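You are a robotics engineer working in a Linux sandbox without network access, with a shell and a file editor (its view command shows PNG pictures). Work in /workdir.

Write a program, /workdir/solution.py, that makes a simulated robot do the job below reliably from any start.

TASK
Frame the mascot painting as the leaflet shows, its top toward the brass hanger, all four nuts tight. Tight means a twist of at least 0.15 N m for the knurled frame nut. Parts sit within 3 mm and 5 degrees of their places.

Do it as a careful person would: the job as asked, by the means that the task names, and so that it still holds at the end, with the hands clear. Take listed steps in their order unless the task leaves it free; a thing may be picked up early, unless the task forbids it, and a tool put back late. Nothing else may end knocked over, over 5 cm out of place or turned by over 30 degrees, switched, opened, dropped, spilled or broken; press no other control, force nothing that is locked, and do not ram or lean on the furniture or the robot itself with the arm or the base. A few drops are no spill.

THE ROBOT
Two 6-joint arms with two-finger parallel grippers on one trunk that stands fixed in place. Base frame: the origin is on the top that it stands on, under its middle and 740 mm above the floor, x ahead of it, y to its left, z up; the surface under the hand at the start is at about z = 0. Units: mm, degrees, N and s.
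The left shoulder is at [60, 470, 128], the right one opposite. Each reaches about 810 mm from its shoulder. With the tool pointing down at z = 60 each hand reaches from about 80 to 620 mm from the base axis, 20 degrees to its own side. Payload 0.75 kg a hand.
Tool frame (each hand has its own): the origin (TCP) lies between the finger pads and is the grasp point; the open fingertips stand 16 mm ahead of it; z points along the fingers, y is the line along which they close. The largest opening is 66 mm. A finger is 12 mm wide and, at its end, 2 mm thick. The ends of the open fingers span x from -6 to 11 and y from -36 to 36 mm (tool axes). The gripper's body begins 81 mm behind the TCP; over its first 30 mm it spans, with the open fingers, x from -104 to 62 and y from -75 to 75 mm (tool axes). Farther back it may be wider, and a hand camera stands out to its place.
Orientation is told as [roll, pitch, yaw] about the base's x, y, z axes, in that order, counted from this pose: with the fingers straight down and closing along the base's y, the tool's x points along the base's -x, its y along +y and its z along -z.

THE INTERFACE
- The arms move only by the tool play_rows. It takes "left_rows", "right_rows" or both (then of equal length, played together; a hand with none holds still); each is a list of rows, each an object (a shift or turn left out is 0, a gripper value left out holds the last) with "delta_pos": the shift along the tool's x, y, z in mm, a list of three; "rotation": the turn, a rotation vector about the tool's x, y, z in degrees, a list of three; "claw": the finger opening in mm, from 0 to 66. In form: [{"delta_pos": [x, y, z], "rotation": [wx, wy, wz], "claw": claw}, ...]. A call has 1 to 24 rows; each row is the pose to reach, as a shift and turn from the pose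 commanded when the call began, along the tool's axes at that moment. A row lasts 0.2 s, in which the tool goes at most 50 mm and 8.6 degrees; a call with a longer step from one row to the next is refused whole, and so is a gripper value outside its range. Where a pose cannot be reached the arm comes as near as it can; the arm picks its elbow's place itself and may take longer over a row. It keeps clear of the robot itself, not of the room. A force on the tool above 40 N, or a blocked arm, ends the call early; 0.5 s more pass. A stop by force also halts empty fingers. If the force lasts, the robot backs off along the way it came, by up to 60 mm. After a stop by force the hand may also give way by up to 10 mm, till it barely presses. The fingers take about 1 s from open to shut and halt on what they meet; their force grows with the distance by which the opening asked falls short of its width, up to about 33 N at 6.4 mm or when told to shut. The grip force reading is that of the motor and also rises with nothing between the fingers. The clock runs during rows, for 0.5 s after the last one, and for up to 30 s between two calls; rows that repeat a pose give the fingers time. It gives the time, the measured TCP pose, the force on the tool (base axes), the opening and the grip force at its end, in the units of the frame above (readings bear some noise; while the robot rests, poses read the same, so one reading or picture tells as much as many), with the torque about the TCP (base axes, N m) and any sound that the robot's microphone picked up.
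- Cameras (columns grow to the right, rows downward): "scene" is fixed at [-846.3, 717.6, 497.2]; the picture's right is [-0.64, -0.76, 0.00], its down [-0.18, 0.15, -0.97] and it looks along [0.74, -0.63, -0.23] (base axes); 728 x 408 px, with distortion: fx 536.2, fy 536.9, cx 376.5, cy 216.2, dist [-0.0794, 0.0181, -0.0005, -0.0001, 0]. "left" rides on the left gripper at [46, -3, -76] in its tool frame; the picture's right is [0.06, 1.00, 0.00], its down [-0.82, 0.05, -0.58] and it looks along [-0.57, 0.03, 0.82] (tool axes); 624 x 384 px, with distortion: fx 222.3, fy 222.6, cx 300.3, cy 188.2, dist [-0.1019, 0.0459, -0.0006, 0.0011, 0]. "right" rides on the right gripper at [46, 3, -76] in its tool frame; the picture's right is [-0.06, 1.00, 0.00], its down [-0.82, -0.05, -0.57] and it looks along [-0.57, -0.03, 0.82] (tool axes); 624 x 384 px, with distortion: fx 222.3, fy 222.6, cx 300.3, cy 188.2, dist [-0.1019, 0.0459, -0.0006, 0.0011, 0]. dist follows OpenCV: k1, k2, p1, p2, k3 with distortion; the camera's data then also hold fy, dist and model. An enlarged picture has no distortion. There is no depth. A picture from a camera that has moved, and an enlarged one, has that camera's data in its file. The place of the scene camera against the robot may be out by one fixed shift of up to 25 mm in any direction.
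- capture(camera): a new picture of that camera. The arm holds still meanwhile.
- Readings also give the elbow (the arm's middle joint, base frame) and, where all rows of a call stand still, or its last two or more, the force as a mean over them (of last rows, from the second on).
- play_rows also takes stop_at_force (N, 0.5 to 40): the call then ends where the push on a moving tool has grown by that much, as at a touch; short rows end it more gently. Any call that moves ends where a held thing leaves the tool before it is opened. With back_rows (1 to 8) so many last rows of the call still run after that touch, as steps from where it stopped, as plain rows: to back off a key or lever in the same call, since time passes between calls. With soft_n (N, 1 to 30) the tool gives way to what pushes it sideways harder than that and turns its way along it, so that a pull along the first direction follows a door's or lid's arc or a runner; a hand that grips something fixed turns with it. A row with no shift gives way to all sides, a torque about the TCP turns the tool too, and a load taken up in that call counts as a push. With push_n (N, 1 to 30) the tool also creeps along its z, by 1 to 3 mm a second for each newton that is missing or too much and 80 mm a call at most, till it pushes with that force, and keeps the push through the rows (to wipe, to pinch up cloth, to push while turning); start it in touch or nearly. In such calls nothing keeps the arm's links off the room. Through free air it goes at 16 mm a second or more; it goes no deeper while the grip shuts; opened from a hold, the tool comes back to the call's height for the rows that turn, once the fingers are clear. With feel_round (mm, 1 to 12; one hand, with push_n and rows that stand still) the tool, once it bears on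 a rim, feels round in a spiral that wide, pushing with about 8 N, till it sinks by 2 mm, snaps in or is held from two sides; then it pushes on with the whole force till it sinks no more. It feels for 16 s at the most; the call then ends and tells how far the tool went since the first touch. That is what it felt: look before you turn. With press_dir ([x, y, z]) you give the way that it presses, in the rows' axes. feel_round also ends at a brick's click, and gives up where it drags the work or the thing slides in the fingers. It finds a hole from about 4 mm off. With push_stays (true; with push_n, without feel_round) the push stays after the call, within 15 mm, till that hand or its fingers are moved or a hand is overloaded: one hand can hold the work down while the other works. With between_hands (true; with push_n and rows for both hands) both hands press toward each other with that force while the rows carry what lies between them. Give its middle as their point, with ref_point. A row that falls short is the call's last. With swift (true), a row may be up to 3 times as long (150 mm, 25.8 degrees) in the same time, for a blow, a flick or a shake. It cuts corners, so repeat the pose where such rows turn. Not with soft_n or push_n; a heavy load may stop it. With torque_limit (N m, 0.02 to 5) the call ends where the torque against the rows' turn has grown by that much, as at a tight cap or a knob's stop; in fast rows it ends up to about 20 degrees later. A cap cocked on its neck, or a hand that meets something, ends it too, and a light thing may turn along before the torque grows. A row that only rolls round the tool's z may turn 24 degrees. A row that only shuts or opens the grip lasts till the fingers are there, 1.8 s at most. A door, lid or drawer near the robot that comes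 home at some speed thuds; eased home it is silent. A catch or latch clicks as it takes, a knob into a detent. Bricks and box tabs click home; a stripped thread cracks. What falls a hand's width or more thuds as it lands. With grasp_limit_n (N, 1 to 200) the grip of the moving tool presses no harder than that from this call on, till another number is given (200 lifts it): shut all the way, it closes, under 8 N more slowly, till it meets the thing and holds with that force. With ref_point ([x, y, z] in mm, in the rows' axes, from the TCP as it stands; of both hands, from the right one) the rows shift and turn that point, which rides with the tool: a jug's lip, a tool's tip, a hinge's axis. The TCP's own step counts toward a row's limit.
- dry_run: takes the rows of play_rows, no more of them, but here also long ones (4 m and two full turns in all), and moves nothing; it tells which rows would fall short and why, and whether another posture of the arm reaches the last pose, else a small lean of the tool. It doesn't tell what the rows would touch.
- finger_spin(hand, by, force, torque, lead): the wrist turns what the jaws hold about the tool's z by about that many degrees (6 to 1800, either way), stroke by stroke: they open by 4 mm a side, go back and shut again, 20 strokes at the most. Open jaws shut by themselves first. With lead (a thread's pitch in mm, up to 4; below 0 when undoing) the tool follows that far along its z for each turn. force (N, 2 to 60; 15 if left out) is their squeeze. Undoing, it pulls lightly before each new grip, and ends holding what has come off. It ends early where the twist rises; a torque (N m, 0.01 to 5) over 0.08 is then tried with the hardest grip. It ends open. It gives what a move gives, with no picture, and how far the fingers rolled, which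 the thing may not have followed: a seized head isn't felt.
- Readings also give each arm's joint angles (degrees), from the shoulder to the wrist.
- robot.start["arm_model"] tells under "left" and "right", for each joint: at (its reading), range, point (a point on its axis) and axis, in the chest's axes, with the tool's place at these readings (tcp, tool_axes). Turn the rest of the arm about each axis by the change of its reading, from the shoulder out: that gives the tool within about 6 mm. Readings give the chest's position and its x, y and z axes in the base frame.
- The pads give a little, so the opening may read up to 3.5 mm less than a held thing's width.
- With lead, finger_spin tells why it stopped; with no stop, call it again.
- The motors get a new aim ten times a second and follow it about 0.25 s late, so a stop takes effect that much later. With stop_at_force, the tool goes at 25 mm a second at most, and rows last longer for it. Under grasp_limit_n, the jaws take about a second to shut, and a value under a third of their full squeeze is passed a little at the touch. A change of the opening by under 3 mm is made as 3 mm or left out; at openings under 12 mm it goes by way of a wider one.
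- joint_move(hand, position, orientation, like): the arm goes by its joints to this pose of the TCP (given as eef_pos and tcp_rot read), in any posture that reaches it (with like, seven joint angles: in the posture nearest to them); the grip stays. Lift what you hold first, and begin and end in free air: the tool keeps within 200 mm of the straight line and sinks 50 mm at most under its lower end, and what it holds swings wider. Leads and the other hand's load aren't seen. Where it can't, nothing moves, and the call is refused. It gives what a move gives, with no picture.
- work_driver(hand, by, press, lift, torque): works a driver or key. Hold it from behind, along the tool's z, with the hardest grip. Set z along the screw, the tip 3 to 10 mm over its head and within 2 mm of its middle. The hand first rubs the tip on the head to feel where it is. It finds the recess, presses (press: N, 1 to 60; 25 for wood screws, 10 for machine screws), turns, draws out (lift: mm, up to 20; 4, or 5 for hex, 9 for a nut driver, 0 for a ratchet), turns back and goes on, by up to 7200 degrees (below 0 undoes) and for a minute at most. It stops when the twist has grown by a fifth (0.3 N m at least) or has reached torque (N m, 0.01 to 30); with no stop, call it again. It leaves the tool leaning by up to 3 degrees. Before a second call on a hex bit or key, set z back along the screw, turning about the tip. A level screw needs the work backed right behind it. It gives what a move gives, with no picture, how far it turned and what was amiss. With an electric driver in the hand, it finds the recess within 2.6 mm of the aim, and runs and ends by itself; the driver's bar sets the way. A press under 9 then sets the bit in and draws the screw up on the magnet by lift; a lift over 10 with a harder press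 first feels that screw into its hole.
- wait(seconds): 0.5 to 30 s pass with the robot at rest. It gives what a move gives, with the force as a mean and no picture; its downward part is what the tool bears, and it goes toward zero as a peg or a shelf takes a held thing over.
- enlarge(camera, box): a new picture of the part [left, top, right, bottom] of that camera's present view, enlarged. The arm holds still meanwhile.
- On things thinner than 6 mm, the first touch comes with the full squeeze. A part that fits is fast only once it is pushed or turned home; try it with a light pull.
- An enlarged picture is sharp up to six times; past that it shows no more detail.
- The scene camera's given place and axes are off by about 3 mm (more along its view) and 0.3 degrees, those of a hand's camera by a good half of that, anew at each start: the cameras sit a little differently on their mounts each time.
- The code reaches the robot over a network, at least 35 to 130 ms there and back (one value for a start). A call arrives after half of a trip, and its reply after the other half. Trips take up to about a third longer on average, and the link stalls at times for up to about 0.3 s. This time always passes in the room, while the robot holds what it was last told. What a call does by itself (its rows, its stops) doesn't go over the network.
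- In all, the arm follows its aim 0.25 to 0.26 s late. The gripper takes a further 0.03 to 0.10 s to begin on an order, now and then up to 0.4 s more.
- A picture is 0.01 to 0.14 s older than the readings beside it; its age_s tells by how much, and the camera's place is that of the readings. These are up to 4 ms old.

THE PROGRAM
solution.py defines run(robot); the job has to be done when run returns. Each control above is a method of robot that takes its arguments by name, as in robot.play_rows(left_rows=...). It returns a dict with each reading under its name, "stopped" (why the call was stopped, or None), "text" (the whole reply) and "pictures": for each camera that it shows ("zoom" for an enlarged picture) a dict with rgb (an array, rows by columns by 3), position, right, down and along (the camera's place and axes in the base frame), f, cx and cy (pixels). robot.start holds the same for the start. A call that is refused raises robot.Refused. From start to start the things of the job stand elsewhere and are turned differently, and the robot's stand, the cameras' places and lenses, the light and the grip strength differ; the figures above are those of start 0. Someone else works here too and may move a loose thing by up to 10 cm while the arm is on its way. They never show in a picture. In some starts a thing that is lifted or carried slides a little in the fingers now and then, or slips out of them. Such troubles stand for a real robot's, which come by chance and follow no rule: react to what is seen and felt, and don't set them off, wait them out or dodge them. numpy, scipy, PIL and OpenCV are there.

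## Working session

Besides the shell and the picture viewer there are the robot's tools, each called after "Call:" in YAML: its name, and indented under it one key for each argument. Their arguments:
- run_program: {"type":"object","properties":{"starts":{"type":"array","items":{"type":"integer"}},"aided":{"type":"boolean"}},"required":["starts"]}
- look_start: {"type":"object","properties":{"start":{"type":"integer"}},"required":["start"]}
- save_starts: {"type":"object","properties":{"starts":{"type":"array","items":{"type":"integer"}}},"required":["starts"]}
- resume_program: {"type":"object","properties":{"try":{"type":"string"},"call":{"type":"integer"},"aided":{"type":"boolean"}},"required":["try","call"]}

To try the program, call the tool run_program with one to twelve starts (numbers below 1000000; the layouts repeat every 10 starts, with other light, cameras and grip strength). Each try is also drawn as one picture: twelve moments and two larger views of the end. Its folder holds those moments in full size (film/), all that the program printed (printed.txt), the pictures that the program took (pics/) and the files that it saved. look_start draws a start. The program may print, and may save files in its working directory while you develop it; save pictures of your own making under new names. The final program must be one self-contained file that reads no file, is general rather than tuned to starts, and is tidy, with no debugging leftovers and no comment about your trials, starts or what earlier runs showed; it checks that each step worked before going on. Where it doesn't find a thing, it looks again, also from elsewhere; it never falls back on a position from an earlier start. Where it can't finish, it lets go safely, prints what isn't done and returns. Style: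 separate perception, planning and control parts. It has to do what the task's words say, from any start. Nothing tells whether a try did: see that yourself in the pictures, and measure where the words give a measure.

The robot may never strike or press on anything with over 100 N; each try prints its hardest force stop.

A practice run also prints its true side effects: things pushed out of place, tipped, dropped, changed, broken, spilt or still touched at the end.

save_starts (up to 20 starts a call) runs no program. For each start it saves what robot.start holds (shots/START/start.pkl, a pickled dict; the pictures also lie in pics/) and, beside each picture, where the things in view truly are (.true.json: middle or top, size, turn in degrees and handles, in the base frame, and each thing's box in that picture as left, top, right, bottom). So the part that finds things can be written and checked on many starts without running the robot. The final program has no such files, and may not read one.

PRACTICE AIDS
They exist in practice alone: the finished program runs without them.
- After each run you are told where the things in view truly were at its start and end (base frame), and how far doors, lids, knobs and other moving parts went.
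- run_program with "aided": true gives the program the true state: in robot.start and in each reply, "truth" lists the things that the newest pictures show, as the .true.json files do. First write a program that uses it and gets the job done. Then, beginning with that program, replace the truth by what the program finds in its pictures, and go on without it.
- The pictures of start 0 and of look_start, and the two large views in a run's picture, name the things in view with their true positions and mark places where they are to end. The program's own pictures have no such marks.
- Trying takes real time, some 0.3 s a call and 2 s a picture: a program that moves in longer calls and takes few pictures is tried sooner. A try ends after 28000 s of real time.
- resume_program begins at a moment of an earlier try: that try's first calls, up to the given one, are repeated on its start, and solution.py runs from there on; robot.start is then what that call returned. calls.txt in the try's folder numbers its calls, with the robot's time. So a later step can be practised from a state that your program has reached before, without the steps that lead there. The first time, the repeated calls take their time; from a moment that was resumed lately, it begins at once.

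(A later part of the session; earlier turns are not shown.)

```bash
cd /workdir && ls runs/061_start161/ runs/061_start161/film | head -40; python3 vw.py 061_start161 3 520 77 80 81 82 83 84; cat src/c_parts.py src/e_find.py
```

```text
runs/061_start161/:
calls.txt
ck_cal.pkl
ck_mount.pkl
ck_painting.pkl
ck_pane.pkl
film
film.png
log.pkl
out.txt
pics
printed.txt
solution.py

runs/061_start161/film:
00_0s.png
01_31s.png
02_54s.png
03_72s.png
04_98s.png
05_129s.png
06_166s.png
07_208s.png
08_264s.png
09_312s.png
10_390s.png
11_463s.png
# ======================================================================================
# The parts
# ======================================================================================
# A part's frame has its origin in its middle, x toward its top, y to its left, z out of its face.

HALF = np.array([80.0, 100.0])
HOLES = rectangle((66.0, 86.0))
HOLE_RADIUS, STUD_RADIUS = 4.0, 3.0
PANEL_MIDDLE, PANEL_TOP, STUD_TOP = 46.0, 52.0, 81.0
RISER_HALF, HANGER_HALF = (68.0, 88.0), 14.0
NUT_RADIUS, NUT_FACE, NUT_FOOT, NUT_BORE, NUT_HEIGHT = 10.85, 10.0, 7.4, 3.3, 13.0
NUT_WIDTHS = (17.5, 23.0)
STAND_HALF, STAND_FLOOR, STAND_TOP = 70.0, 6.0, 26.0
SLOTS = (-48.0, 0.0, 48.0)
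RAIL_FROM, RAIL_TO = 2.2, 10.2


class Plate:
    """A flat part: its thickness, its colour class, and half the size of its window or picture."""

    def __init__(self, name, thickness, colour, window=None, picture=None):
        self.name, self.thickness, self.colour = name, thickness, colour
        self.window, self.picture = window, picture


PANEL = Plate("back panel", 12.0, "panel")
PAINTING = Plate("painting", 3.0, "pale", picture=(49.5, 67.0))
MOUNT = Plate("mount", 2.5, "pale", window=(44.0, 60.0))
PANE = Plate("pane", 3.0, None)
FRAME = Plate("frame", 12.0, "red", window=(52.0, 72.0))
SHEETS = (PAINTING, MOUNT, PANE)
LAYERS = SHEETS + (FRAME,)


def seat_height(part):
    """Height of a layer's underside in the finished stack."""
    return PANEL_TOP + sum(layer.thickness for layer in LAYERS[:LAYERS.index(part)])


def face_height(part):
    return PANEL_TOP if part is PANEL else seat_height(part) + part.thickness


def seat_of(panel, part):
    """Pose of a layer in the finished stack."""
    return levelled(panel, seat_height(part) + part.thickness / 2)


FRAME_BAR = HALF[1] - FRAME.window[1]
STACK_TOP = face_height(FRAME)
NUT_SEAT = STACK_TOP + NUT_HEIGHT / 2
STUD_TOPS = HOLES + (STUD_TOP - PANEL_MIDDLE) * UP


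def resting_height(nut):
    """How high the middle of a nut is above the ground that it rests on."""
    rings = np.array([[NUT_FACE, NUT_HEIGHT / 2], [NUT_RADIUS, 0], [NUT_FOOT, -NUT_HEIGHT / 2]])
    return np.max(rings @ [np.linalg.norm(nut[:2, 2]), -nut[2, 2]])


def is_upright(nut):
    return nut[2, 2] > 0.95


def is_on_stud(nut, panel):
    return is_upright(nut) and np.linalg.norm((carry(panel, HOLES) - nut[:3, 3])[:, :2], axis=1).min() < 9


def in_slot(slot):
    """Pose of a sheet in the stand, whose x runs along the slots."""
    return tool_pose([0, slot, STAND_FLOOR + HALF[0]], -Y_AXIS, UP)


# ======================================================================================
# Perception: the things of the job
# ======================================================================================

def panel_outline(eye):
    return [(outline(rectangle_edges(HALF), PANEL.thickness, eye), "panel")]


def stud_edges(eye, lowest):
    """The studs above a height, in the panel's frame."""
    edges = 0
    for hole in HOLES:
        rim = circle_edges(hole + (STUD_TOP - 1 - PANEL_MIDDLE) * UP, STUD_RADIUS, 12)
        edges += rim.only(~rim.facing(eye))
        edges += flank_edges(hole + (lowest + 1 - PANEL_MIDDLE) * UP, STUD_TOP - lowest - 2, STUD_RADIUS, eye)
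    return edges


def bare_panel(eye):
    return [(near_rim(rectangle_edges(HALF), PANEL.thickness, eye) + stud_edges(eye, PANEL_TOP), None)]


def aim_at_panel(view, panel):
    """The panel's pose swung about the camera to where the picture shows it; for a camera whose
    direction is some degrees off."""
    rim = panel_outline(carry(inverse(panel), view.eye))[0][0]
    inner = view.project(carry(panel, np.vstack([rim.middle - 7 * rim.out, rectangle_edges(HALF / 2).middle])))
    outer = view.project(carry(panel, rim.middle + 7 * rim.out))
    pixels = np.vstack([inner, outer])
    signs = np.r_[np.ones(len(inner)), -np.ones(len(outer))]
    votes = (2 * view.mask("panel") - 1) * view.clear
    rays = np.c_[(pixels - view.centre) / view.focal, np.ones(len(pixels))]
    swings = np.stack(np.meshgrid(np.arange(-9, 9.1, 0.75), np.arange(-9, 9.1, 0.75), [-6, -3, 0, 3, 6]), -1).reshape(-1, 3)
    rays = np.einsum("kij,nj->kni", Rotation.from_rotvec(swings, degrees=True).as_matrix(), rays)
    scores = read_pixels(votes, rays[..., :2] / np.maximum(rays[..., 2:], 0.05) * view.focal + view.centre) @ signs
    return view.camera @ pose(rotation=turn(swings[scores.argmax()])) @ inverse(view.camera) @ panel


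def sight_bare_panel(view, panel):
    """Fits the bare panel in a view whose camera pose may be known only roughly."""
    loose, aimed = [25, 25, 25, 6, 6, 6], aim_at_panel(view, panel)
    guesses = [panel, aimed] + [fit_edges([view], model, aimed, spread, reaches).frame for model, spread, reaches in (
        (panel_outline, loose, (20, 14, 10, 6)), (panel_outline, [3, 3, 3, 0.3, 0.3, 0.5], (10, 8, 6)), (bare_panel, loose, (12, 9, 7)))]
    fits = [fit_edges([view], bare_panel, guess, loose, (5, 4, 3, 2, 1.5, 1.5)) for guess in guesses]
    return max(fits, key=lambda fit: fit.matched)


def calibrate(sightings, panel):
    """Finds the errors of the arms and the panel's pose that make all sightings of the panel agree.

    A sighting is (arm model, joints, the panel in the camera's frame, information matrix).
    Sets the errors in the models; gives the panel's pose and each sighting's disagreement."""
    models = list(dict.fromkeys(sighting[0] for sighting in sightings))
    count = len(ERROR_SPREAD)
    prepared = []
    for model, joints, seen, information in sightings:
        # Play in the joints, as it shows at the panel, is added to each sighting's own uncertainty.
        base = inverse(model.read_pose(joints) @ model.read_mount)
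        play = np.stack([step_between(seen, base @ model.read_pose(joints + wobble) @ model.read_mount @ seen)
                         for wobble in np.diag(JOINT_PLAY)], 1)
        spread = 2 * np.linalg.inv(information + 1e-4 * np.eye(6)) + play @ play.T + np.diag([0.1] * 3 + [0.003] * 3)
        prepared.append((models.index(model), joints, model.weight_torques(joints), seen,
                         np.linalg.cholesky(np.linalg.inv(spread)).T))

    def panel_at(values):
        return flat_pose([values[0], values[1], PANEL_MIDDLE], values[2])

    def disagreements(values):
        rows = []
        for index, joints, torques, seen, weight in prepared:
            model, errors = models[index], values[3 + index * count:3 + (index + 1) * count]
            rows.append(weight @ step_between(panel_at(values), model.true_pose(joints, errors, torques) @ model.mount(errors) @ seen))
        return np.array(rows)

    values = np.concatenate([[panel[0, 3], panel[1, 3], yaw_of(panel)]] + [model.errors for model in models])
    trust = np.ones((len(prepared), 1))
    for _ in range(3):
        values = least_squares(lambda v: np.r_[(trust * disagreements(v)).ravel(),
                                               (v[3:].reshape(-1, count) - ERROR_MEAN).ravel() / np.tile(ERROR_SPREAD, len(models))],
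                               values, method="lm", xtol=1e-4, ftol=1e-3).x
        sizes = np.linalg.norm(disagreements(values), axis=1)
        trust = 1 / np.sqrt(1 + (sizes[:, None] / 5) ** 4)
    for index, model in enumerate(models):
        model.errors = values[3 + index * count:3 + (index + 1) * count]
    return panel_at(values), sizes


class Calibration:
    """Gathers views of the bare panel, and keeps the arms' models and the panel's pose in line with them."""

    def __init__(self, panel):
        self.panel, self.models, self.sightings, self.misfits = panel, {}, {}, {}

    def use(self, model, view):
        self.models[view] = model
        view.camera = model.true_pose(view.joints) @ model.mount()
        fit = sight_bare_panel(view, self.panel)
        if fit.quality > 0.62:
            self.sightings[view] = model, view.joints, inverse(view.camera) @ fit.frame, fit.information
            self.panel, misfits = calibrate(list(self.sightings.values()), self.panel)
            self.misfits = dict(zip(self.sightings, misfits))
        trace("sight", fit.quality, np.round(list(self.misfits.values()), 1), self.panel[:2, 3], yaw_of(self.panel))

    def doubtful(self, limit):
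        return [view for view in self.models if self.misfits.get(view, np.inf) > limit]

    def review(self):
        """Fits the views that disagree once more, now that the others tell better where to begin."""
        for _ in range(2):
            for view in self.doubtful(3):
                self.use(self.models[view], view)


def without_hanger(view, panel, margin=3):
    view.hide(carry(panel, box((HANGER_HALF + margin,) * 2, -4, 4) + (HALF[0] + HANGER_HALF) * X_AXIS))
    return view


def without_panel(view, panel, riser, top):
    """The view with the panel left out, along with its riser, its hanger and what is on it."""
    view.hide(np.vstack([carry(panel, box(HALF + 2, -6, top - PANEL_MIDDLE + 1)), carry(riser, box(RISER_HALF, -PANEL_MIDDLE, -6))]))
    for hole in HOLES:
        view.hide(carry(panel, hole + box((6, 6), 0, STUD_TOP - PANEL_MIDDLE + 2)))
    return without_hanger(view, panel, 6)


def without_layer(view, layer, margin=25):
    """The view with a layer that is held in front of the camera, if there is one, left out."""
    if layer is not None:
        view.hide(carry(layer, box(HALF + margin, -6, 6)))
    return view


def search_stand(views, opaque, centre, reach, yaws):
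    """Rough pose of the stand, with pale sheets in the given slots."""
    samples = [(lattice(np.linspace(-62, 62, 5), np.linspace(-62, 62, 7), 14), {"wood": 1, "table": -1}),
               (rectangle_edges((84, 84), 24).middle + 14 * UP, {"wood": -1, "table": 0.5, "pale": 0.5})]
    border = rectangle_edges(HALF - 6, 24).middle
    for slot in opaque:
        samples.append((carry(in_slot(slot), border[border[:, 0] > -40]), {"pale": 1, "table": -1}))
    return search_standing(views, samples, centre, reach, yaws)


def standing_sheet(part, eye):
    """The top edge and the upper part of both ends of a sheet, in its own frame."""
    rim = rectangle_edges(HALF, 10)
    top, ends = rim.only(rim.out[:, 0] > 0.5), rim.only((np.abs(rim.out[:, 1]) > 0.5) & (rim.middle[:, 0] > -50))
    edges = top.moved(part.thickness / 2 * UP) + top.moved(-part.thickness / 2 * UP)
    for sign in (-1, 1):
        corner = np.array([HALF[0], sign * HALF[1], 0])
        edges += line_edges(corner - 0.8 * UP, corner + 0.8 * UP, sign * Y_AXIS, 0.8)
    return edges + outline(ends, part.thickness, eye) if abs(eye[2]) > 15 else edges


def fit_stand(view, guess, sheets):
    """Fits the stand's rails and the pale sheets in it; `sheets` tells the slot of each sheet."""
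    opaque = {part: slot for part, slot in sheets.items() if part.colour}
    rail = rectangle_edges((STAND_HALF, (RAIL_TO - RAIL_FROM) / 2), 12)
    rails = sum(rail.moved([0, slot + side * (RAIL_FROM + RAIL_TO) / 2, STAND_TOP]) for slot in SLOTS for side in (-1, 1))
    base = rectangle_edges((STAND_HALF, STAND_HALF), 7)
    base = base.only(np.abs(base.middle[:, 1:2] - SLOTS).min(1) > RAIL_TO + 4)

    def unhidden(edges, eye):
        for slot in opaque.values():
            level = edges.middle + (eye - edges.middle) * (STAND_FLOOR + 2 * HALF[0] - STAND_TOP) / (eye[2] - STAND_TOP)
            edges = edges.only((level[:, 1] - slot) * np.sign(edges.middle[:, 1] - slot) > 5)
        return edges

    def sheet_edges(eye):
        return [(standing_sheet(part, carry(inverse(in_slot(slot)), eye)).carried(in_slot(slot + 2)), None)
                for part, slot in opaque.items()]

    def rough(eye):
        ends = rails.only(np.abs(rails.out[:, 0]) > 0.5)
        return [(unhidden(ends + outline(base, STAND_FLOOR, eye).moved(STAND_FLOOR / 2 * UP), eye), None)] + sheet_edges(eye)

    def fine(eye):
        return rough(eye) + [(unhidden(rails.only(np.abs(rails.out[:, 1]) > 0.5), eye), None)]

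    spread = [20, 20, 0.5, 0.1, 0.1, 8]
    begin = fit_edges([view], rough, guess, spread, (12, 8, 5, 4)).frame
    return fit_edges([view], fine, guess, spread, (3, 2.5, 2), begin)


def fit_standing_sheet(view, part, guess):
    return fit_edges([view], lambda eye: [(standing_sheet(part, eye), None)], guess, [0.7, 5, 3, 1, 0.3, 0.1], (6, 4, 2, 1.5))


def plate_model(part, holes=True):
    """Edge model of a layer that is seen from its face."""
    def model(eye):
        contour = rectangle_edges(HALF, 10)
        if part.window:
            contour += rectangle_edges(part.window, 10).flipped()
        if holes:
            contour += sum(circle_edges(hole, HOLE_RADIUS, 10) for hole in HOLES).flipped()
        edges = outline(contour, part.thickness, eye) if part.thickness < 4 else near_rim(contour, part.thickness, eye)
        if part.picture:
            edges += near_rim(rectangle_edges(part.picture, 10), part.thickness, eye)
        return [(edges, None)]
    return model


def stack_model(top):
    """Edge model of the studs and of the uppermost opaque part on them, in the panel's frame."""
    level = face_height(top)
    height = (level - top.thickness / 2 - PANEL_MIDDLE) * UP

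    def model(eye):
        rims = sum(rectangle_edges(half) for half in (HALF, top.window, top.picture) if half is not None)
        return [(near_rim(rims, top.thickness, eye - height).moved(height) + stud_edges(eye, level), None)]
    return model


def fit_stack(view, guess, top, reach=12, swing=6):
    """Fits the panel by what lies uppermost on it."""
    level = face_height(top)
    face = pose((level - PANEL_MIDDLE) * UP)
    halves = [half for half in (HALF, top.window, top.picture) if half is not None]
    begin = search_rectangles(view, guess @ face, halves, reach, swing)[1] @ inverse(face)
    return fit_edges([view], stack_model(top), begin, [3, 3, 2, 0.5, 0.5, 1], (3, 2, 1.5, 1))


def find_stack(view, near, top):
    """Rough pose of the panel, by the colour of what lies uppermost on it, with a score up to 1."""
    middle = face_height(top) - top.thickness / 2
    score, guess = search_flat([view], top.colour, middle, HALF, top.window or top.picture,
                               near[:2, 3] - 280, near[:2, 3] + 280, yaw_of(near) + np.arange(-40, 41, 4))

    def model(eye):
        return [(outline(rectangle_edges(HALF), top.thickness, eye), top.colour)]

    return score, levelled(fit_edges([view], model, guess, [5, 5, 0.01, 0.01, 0.01, 3], (8, 5, 3)).frame, PANEL_MIDDLE)


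def fit_studs(view, guess, level):
    """Fits the panel by its studs alone, since the layers have a millimetre of play on them."""
    def studs(eye):
        return [(stud_edges(eye, level), None)]

    for reach in (0, 3):
        fit = fit_nearby(view, studs, guess, [0.7, 0.7, 0.1, 0.02, 0.02, 0.3], reach, 1.5, (1.8, 1.2, 0.8))
        if fit.quality > 0.6:
            break
    return fit


def fit_corner(view, guess, top):
    """Fits the corner of the frame around a stud. Poses are those of the stud's top."""
    hole = top * [1, 1, 0]
    rims = (rectangle_edges(HALF, 3) + rectangle_edges(FRAME.window, 3)).moved(-hole)
    edges = rims.only(np.linalg.norm(rims.middle, axis=1) < 50) + circle_edges(np.zeros(3), HOLE_RADIUS, 16)
    edges = edges.moved((STACK_TOP - STUD_TOP) * UP)
    return fit_nearby(view, lambda eye: [(edges, None)], guess, [2, 2, 1, 0.2, 0.2, 0.7], 4, 2, (1.6, 1.2, 0.8, 0.5, 0.4))


def fit_stud(view, corner, top):
    """Fits the top of a stud within the frame's hole, in which it has a millimetre of play."""
    def stud(eye):
        return [(stud_edges(eye + top, STACK_TOP).moved(-top) + circle_edges(np.zeros(3), STUD_RADIUS - 1, 10), None)]

    return fit_nearby(view, stud, corner, [0.7, 0.7, 0.02, 0.02, 0.02, 0.02], 1, 1, (1, 0.6, 0.4))


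def is_bare(view, stud):
    """Whether a fitted stud is in plain sight, with no brass of a nut round it."""
    return stud.quality > 0.65 and view.share("brass", carry(stud.frame, circle(8, 16) + (STACK_TOP - STUD_TOP) * UP)) < 0.3


def fit_layer(view, part, guess, reach, swing):
    """Fits a layer that is seen from its face and held on its right. It may have slid in its own plane,
    and may hang or be propped up on its left."""
    if part is PANE:
        view.hide_bold_edges()
    face, hinge = pose(part.thickness / 2 * UP), carry(guess, [0, HOLES[0, 1], 0])
    halves = [half for half in (HALF, part.window, part.picture) if half is not None]
    begins = []
    for tilt in (0, -2, 2, -4, 4, -6, -8):
        score, found = search_rectangles(view, swung(guess, hinge, tilt * guess[:3, 0]) @ face, halves, reach, swing)
        begins.append((score - abs(tilt) / 200, found @ inverse(face)))
    begin = max(begins, key=lambda option: option[0])[1]
    spread, faint = [2, 2, 2, 1.5, 1, 1], 2.5 if part.colour else 0.8
    rough = fit_edges([view], plate_model(part, holes=False), begin, spread, (3, 2, 1.5), faint=faint)
    return fit_edges([view], plate_model(part), begin, spread, (1.2, 0.8), rough.frame, faint)


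def find_layer(view, part, guess, reach, swing):
    """The same, but an opaque layer that fits badly is also tried with its top or its bottom hanging down."""
    fits = []
    for roll in (0, 6, -6, 12, -12):
        fits.append(fit_layer(view, part, guess @ pose(rotation=turn(roll * Y_AXIS)), reach, swing))
        if part is PANE or fits[-1].quality > 0.7:
            break
    return max(fits, key=lambda fit: fit.quality)


def border_hues(view, sheet):
    """How red a pale sheet looks along each of its edges. The pane tints it green."""
    rim = rectangle_edges(HALF - 4.5)
    red = read_pixels(view.hues()[0], view.project(carry(sheet, rim.middle)))
    return np.array([np.median(red[rim.out @ side > 0.5]) for side in (X_AXIS, Y_AXIS, -X_AXIS, -Y_AXIS)])


def frame_outline(eye):
    return [(outline(rectangle_edges(HALF) + rectangle_edges(FRAME.window).flipped(), FRAME.thickness, eye), "red")]


def fit_frame(views, guess):
    return fit_edges(views, frame_outline, guess, [10, 10, 1.5, 0.3, 0.3, 5], (10, 6, 4, 3))


def find_frame(views):
    """The red frame where it lies on the table, or None."""
    score, guess = search_flat(views, "red", FRAME.thickness / 2, HALF, FRAME.window)
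    return levelled(fit_frame(views, guess).frame, guess[2, 3]) if score > 0.4 else None


class FreeTable:
    """The table on the right as far as the leaflet and the table's edge, beyond which all is pale."""
    LOW, HIGH, CELL = np.array([-200, -700]), np.array([640, 60]), 4.0

    def __init__(self, views):
        pale = (top_map(views, "pale", 0, self.LOW, self.HIGH, self.CELL) > 0).astype(np.uint8)
        _, blobs, stats, _ = cv2.connectedComponentsWithStats(cv2.morphologyEx(pale, cv2.MORPH_OPEN, np.ones((2, 2), np.uint8)))
        pale = cv2.morphologyEx(((blobs > 0) & (stats[blobs, cv2.CC_STAT_AREA] > 300)).astype(np.uint8),
                                cv2.MORPH_CLOSE, np.ones((17, 17), np.uint8))
        self.distance = self.CELL * (cv2.distanceTransform(1 - pale, cv2.DIST_L2, 3) - cv2.distanceTransform(pale, cv2.DIST_L2, 3))

    def gaps(self, points):
        """How far points are from its border, which is taken to lean back like the leaflet."""
        cells = np.clip((points[..., :2] - self.LOW) // self.CELL, 0, np.subtract(self.distance.shape, 1)).astype(int)
        flat = self.distance[cells[..., 0], cells[..., 1]] - 5
        return np.maximum(flat, 0.8 * flat + 0.6 * points[..., 2])


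def find_nuts(views, height=0.0, low=(-140, -560), high=(480, 60)):
    """Places of nuts that stand on a level, the likeliest first."""
    cell, radius = 2.0, 12
    glare, pale, table = (np.maximum(top_map(views, name, height + 9, low, high, cell), 0) for name in ("glare", "pale", "table"))
    brass = np.max([top_map([view], "brass", height + 9, low, high, cell) for view in views], axis=0)
    distance = cell * np.hypot(*np.mgrid[-radius:radius + 1, -radius:radius + 1])

    def mean(image, where):
        return cv2.filter2D(image, -1, (where / where.sum()).astype(np.float32))

    disc, ring = distance < 11, (distance > 17) & (distance < 24)
    shiny = np.maximum(brass, glare)
    score = (mean(shiny, disc) - mean(np.maximum(shiny, pale), ring)) * np.minimum(mean(table, ring) / 0.3, 1)
    found = []
    while score.max() > 0.25:
        row, column = np.unravel_index(score.argmax(), score.shape)
        found.append(np.array([low[0] + row * cell, low[1] + column * cell, height + NUT_HEIGHT / 2]))
        cv2.circle(score, (int(column), int(row)), 10, -1, -1)
    return found


def nut_model(eye):
    knurl = outline(circle_edges(np.zeros(3), NUT_RADIUS, 24), 8.8, eye).moved(1.1 * UP)
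    end = np.sign(eye[2]) * NUT_HEIGHT / 2 * UP
    return [(knurl + circle_edges(end, NUT_FACE if eye[2] > 0 else NUT_FOOT, 24) + circle_edges(end, NUT_BORE, 12), None)]


def search_nut(view, nut, reach):
    """Slides a nut over its ground onto the brass in the view. Gives a score of about 1 at best, and its pose."""
    cell, radius, place = 0.5, 26, nut[:3, 3]
    brass = np.maximum(top_map([view], "brass", place[2], place - reach - radius, place + reach + radius + cell, cell), 0)
    side = np.sign((view.eye - place) @ nut[:3, 2])
    end = (NUT_FACE if side > 0 else NUT_FOOT, side * NUT_HEIGHT / 2)
    template = np.zeros((int(2 * radius / cell),) * 2, np.float32)
    # An end that doesn't face up mirrors the ground, so it need not look like brass.
    for rings, worth in (([(NUT_RADIUS, -2.8), (NUT_RADIUS, 5.5)], 1.5), ([(NUT_FOOT, -NUT_HEIGHT / 2), (NUT_FOOT, 0)], 1.5),
                         ([end], 1.5 if side * nut[2, 2] > 0.5 else 1)):
        shadow = view.on_level(view.project(carry(nut, np.vstack([circle(r, 24) + z * UP for r, z in rings]))), place[2])
        cv2.fillConvexPoly(template, cv2.convexHull(np.round((shadow - place + radius)[:, 1::-1] / cell).astype(np.int32)), worth)
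    _, score, _, (column, row) = cv2.minMaxLoc(cv2.matchTemplate(brass, template, cv2.TM_CCORR))
    score = (score - 0.5 * np.sum(template > 1)) * cell ** 2 * unit(view.eye - place)[2] / (np.pi * NUT_RADIUS ** 2)
    return score, shifted(nut, [row * cell - reach, column * cell - reach, 0])


def fit_nut(view, guess, reach, rise, lean):
    """Fits a nut that is up to `reach` beside its guessed pose, and about `rise` above or below it."""
    rough = fit_nearby(view, nut_model, guess, [4, 4, rise / 4, 0.05, 0.05, 0.01], reach, 5, (4, 3, 2, 1))
    return fit_edges([view], nut_model, rough.frame, [2, 2, rise, lean, lean, 0.01], (0.8, 0.5, 0.4))


def is_nut(view, fit):
    """Whether a fit is a true one. From low down, fewer of a nut's edges stand out."""
    from_above = angle_between(view.eye - fit.frame[:3, 3], UP) < 55
    return fit.quality > (0.55 if from_above else 0.45) and fit.in_sight > 30


def find_resting_nut(view, place, reach):
    """The pose of a nut near a place on the ground: standing, or on its head, its rim or its collar's edge. Else None."""
    nuts = [pose(place, turn(yaw * UP) @ turn(tilt * Y_AXIS)) for tilt, yaw in [(0, 0), (180, 0), *product((47, 90), range(0, 360, 6))]]
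    nuts = [shifted(nut, resting_height(nut) * UP) for nut in nuts]
    level = max((fit_nut(view, nut, reach, 0.1, 0.1) for nut in nuts[:2]), key=lambda fit: fit.quality)
    score, fallen = max((search_nut(view, nut, reach) for nut in nuts[2:]), key=lambda found: found[0])
    trace("resting", level.quality, level.frame[2, 2], search_nut(view, level.frame, 0)[0], score, fallen[:3, 3], fallen[:3, 2])
    if is_nut(view, level) and (level.quality > 0.7 or search_nut(view, level.frame, 0)[0] > score - 0.15):
        return level.frame
    return fallen if score > 0.35 else None


def find_nut_again(view, guess, reach, rise):
    """The middle of a nut whose pose is roughly known, or None."""
    if abs(guess[2, 2]) < 0.9:
        score, nut = search_nut(view, guess, reach)
        return nut[:3, 3] if score > 0.35 else None
    fits = (fit_nut(view, shifted(guess, height * UP), reach, rise, 0.3) for height in (0, -2 * rise, 2 * rise))
    return next((fit.frame[:3, 3] for fit in fits if is_nut(view, fit)), None)


def nuts_on_stack(view, panel, tight):
    """The corners whose studs carry a nut, the tight ones among them, and the spots on the pane or the frame
    where a loose one may lie."""
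    def stands_at(place, reach):
        fit = fit_nut(view, pose(place), reach, 0.1, 0.1)
        return is_nut(view, fit) and view.share("red", carry(fit.frame, circle(7, 16) + NUT_HEIGHT / 2 * UP)) < 0.3

    def shares(image, places, radius):
        return read_pixels(image * view.clear, view.project(places[:, None] + circle(radius, 16))).mean(1)

    studs = carry(levelled(panel, NUT_SEAT), HOLES)
    shiny = np.maximum(view.mask("brass"), view.mask("glare"))
    reaches = 5 * (shares(shiny, studs + 9 * UP, 7) > 0.6)
    mounted = [corner for corner, stud in enumerate(studs)
               if corner in tight or any(stands_at(stud + gap * UP, reaches[corner]) for gap in (0, 4, 8))]
    without_hanger(view, panel)
    for corner in mounted:
        view.hide(studs[corner] + box((13, 13), -7, 15))
    grid = lattice(np.arange(-78, 79, 3), np.arange(-99, 100, 3), STACK_TOP)
    grid[(np.abs(grid[:, :2]) < np.subtract(FRAME.window, 3)).all(1), 2] = seat_height(FRAME)
    grid, spots = carry(levelled(panel, 0), grid), []
    tops = grid + NUT_HEIGHT * UP
    brass, inner, outer = shares(view.mask("brass"), tops, 6), shares(shiny, tops, 7), shares(shiny, tops, 17)
    score = np.where(np.maximum(brass, inner) > 0.65, 1 + brass + inner - outer, 0)
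    for _ in range(20):
        best = score.argmax()
        if score[best] > 0 and (brass[best] > 0.65 or stands_at(grid[best] + NUT_HEIGHT / 2 * UP, 5)):
            spots.append(grid[best])
        score[np.linalg.norm((grid - grid[best])[:, :2], axis=1) < 12] = 0
    return mounted, spots
```

View /workdir/t.png

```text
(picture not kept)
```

```bash
cd /workdir && cat src/f_plan.py
```

```text
# ======================================================================================
# Planning
# ======================================================================================

WRIST_LENGTH = 200.0
FINGERTIPS = np.array([0, 0, 16.0])
PADS = np.array([2.5, 0, 0])
# Grips, as the tool's pose in the part's frame.
TOP_GRIP = tool_pose([HALF[0] - 24, 0, 0], -X_AXIS, Y_AXIS)
SIDE_GRIP = tool_pose([0, 12 - HALF[1], 0], Y_AXIS, -X_AXIS)
FRAME_GRIPS = [flat_pose([0, 0, 0], bar) @ down_pose([along, FRAME_BAR / 2 - HALF[0 if bar % 180 else 1], 11], flip)
               for along, flip, bar in product((0, -30, 30), (0, 180), (0, 90, -90, 180))]
FRAME_GRIP = FRAME_GRIPS[0]
FRAME_OPENING, NUT_OPENING, TURNING_OPENING = 46.0, 30.0, 42.0
FRAME_SHAPE = np.vstack([rectangle(HALF), rectangle_edges(HALF, 14).middle, rectangle_edges(FRAME.window, 14).middle])
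# Height of the tool while it turns a nut: the fingertips stay just off the frame.
TURNING_LEVEL = STACK_TOP + 2.5 + FINGERTIPS[2]
# Where a nut is set down on the pane, in the panel's frame.
NUT_REST = np.array([-15, -10, seat_height(FRAME) - PANEL_MIDDLE])
# Where the tool stands, counted from a stud's top, so that its camera sees the stud past a held nut.
STUD_SIGHT = pose([-17, 0, -40])
# From where the left camera watches a layer go onto the studs, counted from the table under the panel.
# The pane is watched from farther left, so that its edge shows against the mount.
WATCH, PANE_WATCH = down_pose([0, 60, 230], -90), tool_pose([0, 120, 245], [0, -1, -3], Y_AXIS)
# Pose of a sheet while it goes from the left hand to the right one.
MEETING = tool_pose([200, 0, 305], -X_AXIS, [0, 1, 1])
# Poses, counted from the table under the panel, from which the hands look at it for calibration.
RIGHT_SIGHTS = [down_pose([-40, -35, 230]), down_pose([0, -60, 180], 90), down_pose([40, -40, 220], 170),
                down_pose([0, -190, 250], 90, -25), tool_pose([-20, -130, 190], [0, 1, -0.6], -X_AXIS),
                tool_pose([-30, -130, 140], [0, 1, -0.15], -X_AXIS), tool_pose([-10, -130, 230], [0, 1, -0.9], -X_AXIS)]
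LEFT_SIGHTS = [down_pose([-45, 40, 240]), down_pose([0, 50, 230], -90), down_pose([40, 40, 230], -170),
               down_pose([50, 130, 290], -115, -20), tool_pose([0, 110, 286], [0, -1, -2], -X_AXIS)]


def straight_path(model, joints, goals, shift, angle):
    """Joint readings along straight lines through the goals, in steps of at most `shift` and `angle`;
    None where the arm can't follow."""
    path, first = [], model.true_pose(joints)
    for last in goals:
        way, swing = last[:3, 3] - first[:3, 3], turn_of(last[:3, :3] @ first[:3, :3].T)
        count = int(np.ceil(max(np.linalg.norm(way) / shift, np.linalg.norm(swing) / angle, 1e-3)))
        for part in np.arange(1, count + 1) / count:
            reached = model.joints_for(pose(first[:3, 3] + part * way, turn(part * swing) @ first[:3, :3]), joints)
            if reached is None or np.abs(reached - joints).max() > 45:
                return None
            joints = reached
            path.append(joints)
        first = last
    return path


def joint_path(model, first, last, shift, angle):
    """Joint readings on a straight line between two postures, in steps that the tool can make in a row."""
    fine = [model.read_pose(joints) for joints in np.linspace(first, last, 13)]
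    steps = np.array([step_between(a, b) for a, b in zip(fine, fine[1:])])
    count = 12 * max(np.linalg.norm(steps[:, :3], axis=1).max() / shift, np.linalg.norm(steps[:, 3:], axis=1).max() / angle)
    return list(np.linspace(first, last, int(count) + 2)[1:])


def free_path(model, first, last, shift, angle):
    """The same, but swinging wide where the hand would come close to the robot's mast."""
    def clearance(path):
        return Room().clearance([model.true_pose(joints) for joints in path], NUT_OPENING)

    def wide(joints):
        tool = model.true_pose(joints)
        goal = shifted(tool, max(190 - tool[0, 3], 0) * X_AXIS + 20 * UP)
        return [joints] + (straight_path(model, joints, [goal], shift, angle) or [])

    direct = joint_path(model, first, last, shift, angle)
    if clearance(direct) > min(25, clearance([first, last]) - 1):
        return direct
    out, back = wide(first), wide(last)
    return max(direct, out + joint_path(model, out[-1], back[-1], shift, angle) + back[::-1], key=clearance)


def posture_for(model, goal):
    """Joint readings for a tool that points more or less down, or None."""
    reach = carry(goal, [0, 0, -WRIST_LENGTH]) - model.points[1]
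    swing = np.degrees(np.arctan2(reach[1], reach[0]) - np.arctan2(-model.axes[1][0], model.axes[1][1]))
    seed = np.array([(model.rest[0] + swing * model.axes[0][2] + 180) % 360 - 180, 10, 100, 0, 70, 0])
    tool, _, axes = model.chain(seed)
    seed[5] = np.degrees(np.arctan2(np.cross(tool[:3, 0], goal[:3, 0]) @ axes[5], tool[:3, 0] @ goal[:3, 0]))
    found = model.solve(goal, seed)
    return None if found is None else model.joints_for(goal, (found + 180) % 360 - 180)


def upright_posture(model, place):
    """Joint readings for a tool that points straight down, with its camera on the arm's own side."""
    joints = posture_for(model, down_pose(place, -90 * np.sign(model.points[0, 1])))
    require(joints is not None, f"{np.round(place)} is out of reach")
    return joints


def reaches_well(model, place):
    """Whether an upright tool gets to a place with the elbow still well bent."""
    with suppress(Failure):
        return upright_posture(model, place)[2] > 25
    return False


@cache
def hand_pieces(opening):
    """Points all over each convex piece of the hand, in the tool's frame: fingers, rail, camera, housing and wrist."""
    finger = []
    for z in np.r_[16:-46:-5, -55, -70]:
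        wide = np.interp(z, [-70, -55, -45, 16], [20, 28, 28, 6])
        thick = np.interp(z, [-45, -24, 16], [27, 21, 2])
        finger.append(PADS + lattice(np.linspace(-wide, wide, 2 + int(wide / 3.5)), opening / 2 + np.array([0, thick]), z))
    return [np.vstack(finger), np.vstack(finger) * [1, -1, 1],
            lattice([-22, 0, 22], np.linspace(-75, 75, 9), [-76, -101]), lattice([45, 62], [-12, 12], [-74, -90]),
            lattice([-104, -85, -65, -45], [-25, 0, 25], [-95, -118, -140]),
            lattice([-32, 0, 32], [-32, 0, 32], [-130, -160, -190, -225])]


class Room:
    """Obstacles: upright boxes and rods. The robot's own mast and the feet of its arms are always there."""

    def __init__(self, table=None):
        self.table, self.boxes = table, []
        self.rods = [([0, 0, 0], [0, 0, 35], 47), ([0, 0, 35], [0, 0, 90], 35), ([0, 0, 100], [-75, 0, 600], 22)]
        for y in (-470, 470):
            self.rods.append(([60, y, 0], [60, y, 110], 62))
            for yaw in (0, 45, 90, 135):
                self.add_box(flat_pose([60, y, 0], yaw), (102, 43), 0, 14)

    def add_box(self, frame, half, low, high):
        self.boxes.append((inverse(flat_pose(np.r_[frame[:2, 3], (low + high) / 2], yaw_of(frame))), np.r_[half, (high - low) / 2]))

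    def add_frame(self, frame, low, high):
        for sign, axis in product((-1, 1), np.eye(2)):
            half = np.where(axis, FRAME_BAR / 2, HALF)
            self.add_box(frame @ pose(np.r_[sign * (HALF - half), 0]), half, low, high)

    def add_panel(self, panel, riser, top):
        """The panel on its riser, with its hanger, its studs and a rim as high as the stack."""
        bottom = PANEL_TOP - PANEL.thickness
        self.add_box(riser, RISER_HALF, 0, bottom)
        self.add_box(panel, HALF, bottom, PANEL_TOP)
        self.add_box(panel @ pose([HALF[0] + HANGER_HALF, 0, 0]), (HANGER_HALF,) * 2, bottom, PANEL_TOP)
        self.add_frame(panel, bottom, top)
        for stud in carry(panel, STUD_TOPS):
            self.rods.append((stud - 8 * UP, stud - 2 * UP, NUT_RADIUS))

    def add_nuts(self, places):
        for place in places:
            self.rods.append((place - UP, place + UP, NUT_RADIUS + 1))

    def gaps(self, points):
        """How far each point is from the nearest obstacle; below 0 inside one."""
        gaps = [] if self.table is None else [self.table.gaps(points)]
        for frame, half in self.boxes:
            beyond = np.abs(carry(frame, points)) - half
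            gaps.append(np.linalg.norm(np.maximum(beyond, 0), axis=-1) + np.minimum(beyond.max(-1), 0))
        for first, last, radius in self.rods:
            way, offset = np.subtract(last, first), points - np.asarray(first)
            gaps.append(np.linalg.norm(offset - np.clip(offset @ way / (way @ way), 0, 1)[..., None] * way, axis=-1) - radius)
        return np.min(gaps, axis=0)

    def clearance(self, tools, opening):
        hand = np.vstack(hand_pieces(opening))
        return self.gaps(np.vstack([carry(tool, hand) for tool in tools])).min()


def backed(tool, distance):
    """The tool drawn back along its own axis."""
    return tool @ pose([0, 0, -distance])


def over_studs(panel, part, gap, tilt):
    """Pose of a layer whose holes on the left are `gap` above the studs' tops, its right side raised by `tilt`."""
    far = HOLES[:, 1].max()
    return panel @ pose([0, far, STUD_TOP - PANEL_MIDDLE + gap], turn([-tilt, 0, 0])) @ pose([0, -far, part.thickness / 2])


def beside_studs(panel, part):
    """Pose of a layer that waits above the panel, with the two studs on the left in sight."""
    return over_studs(panel, part, 14, 2) @ pose([0, -45, 0])


def stud_misses(panel, part, layer):
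    """Where the lower mouth of each hole of a layer is, counted from the top of its stud."""
    return carry(inverse(panel) @ layer, HOLES - part.thickness / 2 * UP) - STUD_TOPS


def rail_lane(panel):
    """The patch of table that the hand's rail comes down on when it lays a sheet, as an obstacle."""
    return panel @ pose([0, SIDE_GRIP[1, 3] - 88, 0]), (28, 19), 0, 20


def in_lane(panel, points):
    lane, half = rail_lane(panel)[:2]
    return (np.abs(carry(inverse(lane), points))[..., :2] < half).all(-1).any()


def frame_approach(grip):
    return [backed(grip, height) for height in (130, 60, 30, 0)]


def has_room(model, room, grip):
    """Whether the hand can come down on a bar of the frame."""
    return (np.linalg.norm((grip[:3, 3] - model.points[0])[:2]) > 175 and room.clearance(frame_approach(grip), FRAME_OPENING) > 4
            and posture_for(model, grip) is not None)


def can_lift(model, room, frame, margin):
    """Whether the lying frame can be taken by its right bar and lifted past the panel."""
    return (room.gaps(carry(levelled(frame, PANEL_MIDDLE), FRAME_SHAPE)).min() > 8 + margin
            and all(has_room(model, room, shifted(frame, offset) @ FRAME_GRIP) for offset in circle(margin, 4)))


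def can_slide(room, frame, goal):
    points = np.linspace(carry(frame, FRAME_SHAPE), carry(goal, FRAME_SHAPE), 10)
    return room.gaps(points).min() > min(room.gaps(points[0]).min() - 1, 4)


def frame_shifts(model, room, frame, lane):
    """Yields a grip in the lying frame and a pose to slide it to, from which it can be lifted.
    If it has to leave a lane, any other free place will do after those."""
    fenced = deepcopy(room)
    if lane:
        fenced.add_box(*lane)
    goals = [flat_pose(place, yaw) for yaw in (yaw_of(frame), 0, 10)
             for place in free_places(fenced, carry(flat_pose([0, 0, 0], yaw), FRAME_SHAPE), frame[:3, 3], 8)[:200]]
    goals.sort(key=lambda goal: np.linalg.norm(step_between(frame, goal)))
    goals = [goal for goal in goals if can_slide(room, frame, goal)] or goals
    grips = [grip for grip in FRAME_GRIPS if has_room(model, room, frame @ grip)]
    for goal in chain((goal for goal in goals if can_lift(model, room, goal, 6)), goals if lane else []):
        yield from islice(((grip, goal) for grip in grips if has_room(model, room, goal @ grip)), 3)


def stack_grip(panel):
    """The tool on the right bar of the seated frame."""
    return shifted(seat_of(panel, FRAME), 2.5 * UP) @ FRAME_GRIP


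def drift_between(first, second):
    """How far the studs of the panel move from one pose to another."""
    return np.linalg.norm(carry(first, HOLES) - carry(second, HOLES), axis=1).max()


def stack_shifts(riser, nut):
    """Yields poses of the panel on its riser that leave more room round a nut."""
    for distance, side in product((20, 32), (0, -30, 30)):
        yield shifted(riser, distance * turn(side * UP) @ unit((riser[:3, 3] - nut) * [1, 1, 0]))


def fingertip_level(tool):
    return carry(tool, PADS + FINGERTIPS + rectangle((6, NUT_OPENING / 2)))[:, 2].min()


def nut_grip(yaw, tilt, slant=0, aside=0, height=NUT_HEIGHT / 2):
    """The tool, counted from the middle of a nut that is `height` above the ground, with its pads on the knurl and its
    fingertips off the ground. It leans by `tilt` about the line of closing and by `slant` across that."""
    tool = down_pose([0, 0, 0], yaw, tilt) @ pose(rotation=turn(slant * X_AXIS)) @ pose([aside, 0, 6] - PADS - FINGERTIPS)
    return shifted(tool, max(1.5 - height - fingertip_level(tool), 0) * UP)


def righting(nut, grip):
    """The turn about the line of closing that brings a fallen nut upright, or from its head onto its rim,
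    as a rotation vector. It is nought where the hand would have to lean too far."""
    for sign in (1, -1):
        vector = sign * min(angle_between(nut[:3, 2], UP), 90) * grip[:3, 1]
        if (turn(vector) @ nut[:3, 2])[2] > nut[2, 2] + 0.25 and angle_between(turn(vector) @ grip[:3, 2], -UP) < 50:
            return vector
    return np.zeros(3)


def nut_approach(grip):
    """The way down to a grip on a nut."""
    back = backed(grip, 70)
    return [shifted(back, max(150 - back[2, 3], 35) * UP), shifted(back, 30 * UP), back, backed(grip, 30), backed(grip, 12), grip]


def nut_grips(model, room, nut):
    """Yields grips with which the hand can get at a nut: first those that can right it, and the upright and roomy ones."""
    body, options, place = np.vstack(hand_pieces(NUT_OPENING)[2:]), [], nut[:3, 3]
    kinds = [(tilt, 0, 0) for tilt in (0, 20, -20, 33, -35, 43, -46, -56)] + list(product([0], (-18, 18), (-3, 3)))
    yaws = range(-180, 180, 10) if abs(nut[2, 2]) > 0.9 else (heading(nut[:3, 2]), heading(-nut[:3, 2]))
    for (tilt, slant, aside), yaw in product(kinds, yaws):
        way = nut_approach(shifted(nut_grip(yaw, tilt, slant, aside, resting_height(nut)), place))
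        if carry(way[-1], body)[:, 2].min() > 5 and room.clearance(way[-1:], NUT_OPENING) > 1:
            gap = room.clearance(way, NUT_OPENING)
            if gap > 1:
                merit = 12 * righting(nut, way[-1]).any() + min(gap, 9)
                options.append((merit - 4 * bool(tilt) - abs(tilt) / 25 - abs(slant) / 2 - abs(yaw) / 180, way))
    for _, way in sorted(options, key=lambda option: -option[0]):
        joints = posture_for(model, way[0])
        if joints is not None and abs(joints[5]) < 160 and straight_path(model, joints, way[2:], 40, 10):
            yield shifted(way[-1], -place)


def nut_rests(model, place, nut, grip):
    """Yields poses of a held nut and of the tool for setting it down at a place, as upright as the grip lets it be,
    with the hand on its arm's side."""
    righted = pose(rotation=turn(righting(nut, grip)))
    nut, grip = righted @ pose(rotation=nut[:3, :3]), righted @ grip
    lean = grip[:3, 2] if grip[2, 2] > -0.99 else -grip[:3, 0]
    height = max(resting_height(nut) - 1, -fingertip_level(grip))
    for aside in (0, 20, -20, 40):
        spot = flat_pose(place + height * UP, (aside - 90) * np.sign(model.points[0, 1]) - heading(lean))
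        joints = posture_for(model, spot @ grip)
        if joints is not None and abs(joints[5]) < 170:
            yield spot @ nut, spot @ grip


def free_places(room, shape, near, margin):
    """Places at which the points of `shape` lie clear of all obstacles, the nearest first."""
    offsets = lattice(np.arange(-240, 241, 8), np.arange(-240, 241, 8), 0)
    places = near + offsets[np.argsort(np.linalg.norm(offsets, axis=1))]
    return places[room.gaps(places[:, None] + shape).min(1) > margin]


def roll_range(model, joints):
    """The widest stretch over which the last joint can turn with the hand clear of the robot's mast."""
    room, runs = Room(), [[]]
    for roll in range(-170, 171, 10):
        if room.clearance([model.true_pose(model.rolled(joints, roll))], NUT_OPENING) > 2:
            runs[-1].append(roll)
        else:
            runs.append([])
    run = max(runs, key=len)[1:-1]
    require(len(run) > 7, "there is no room to turn a nut")
    return run[0], run[-1]
```

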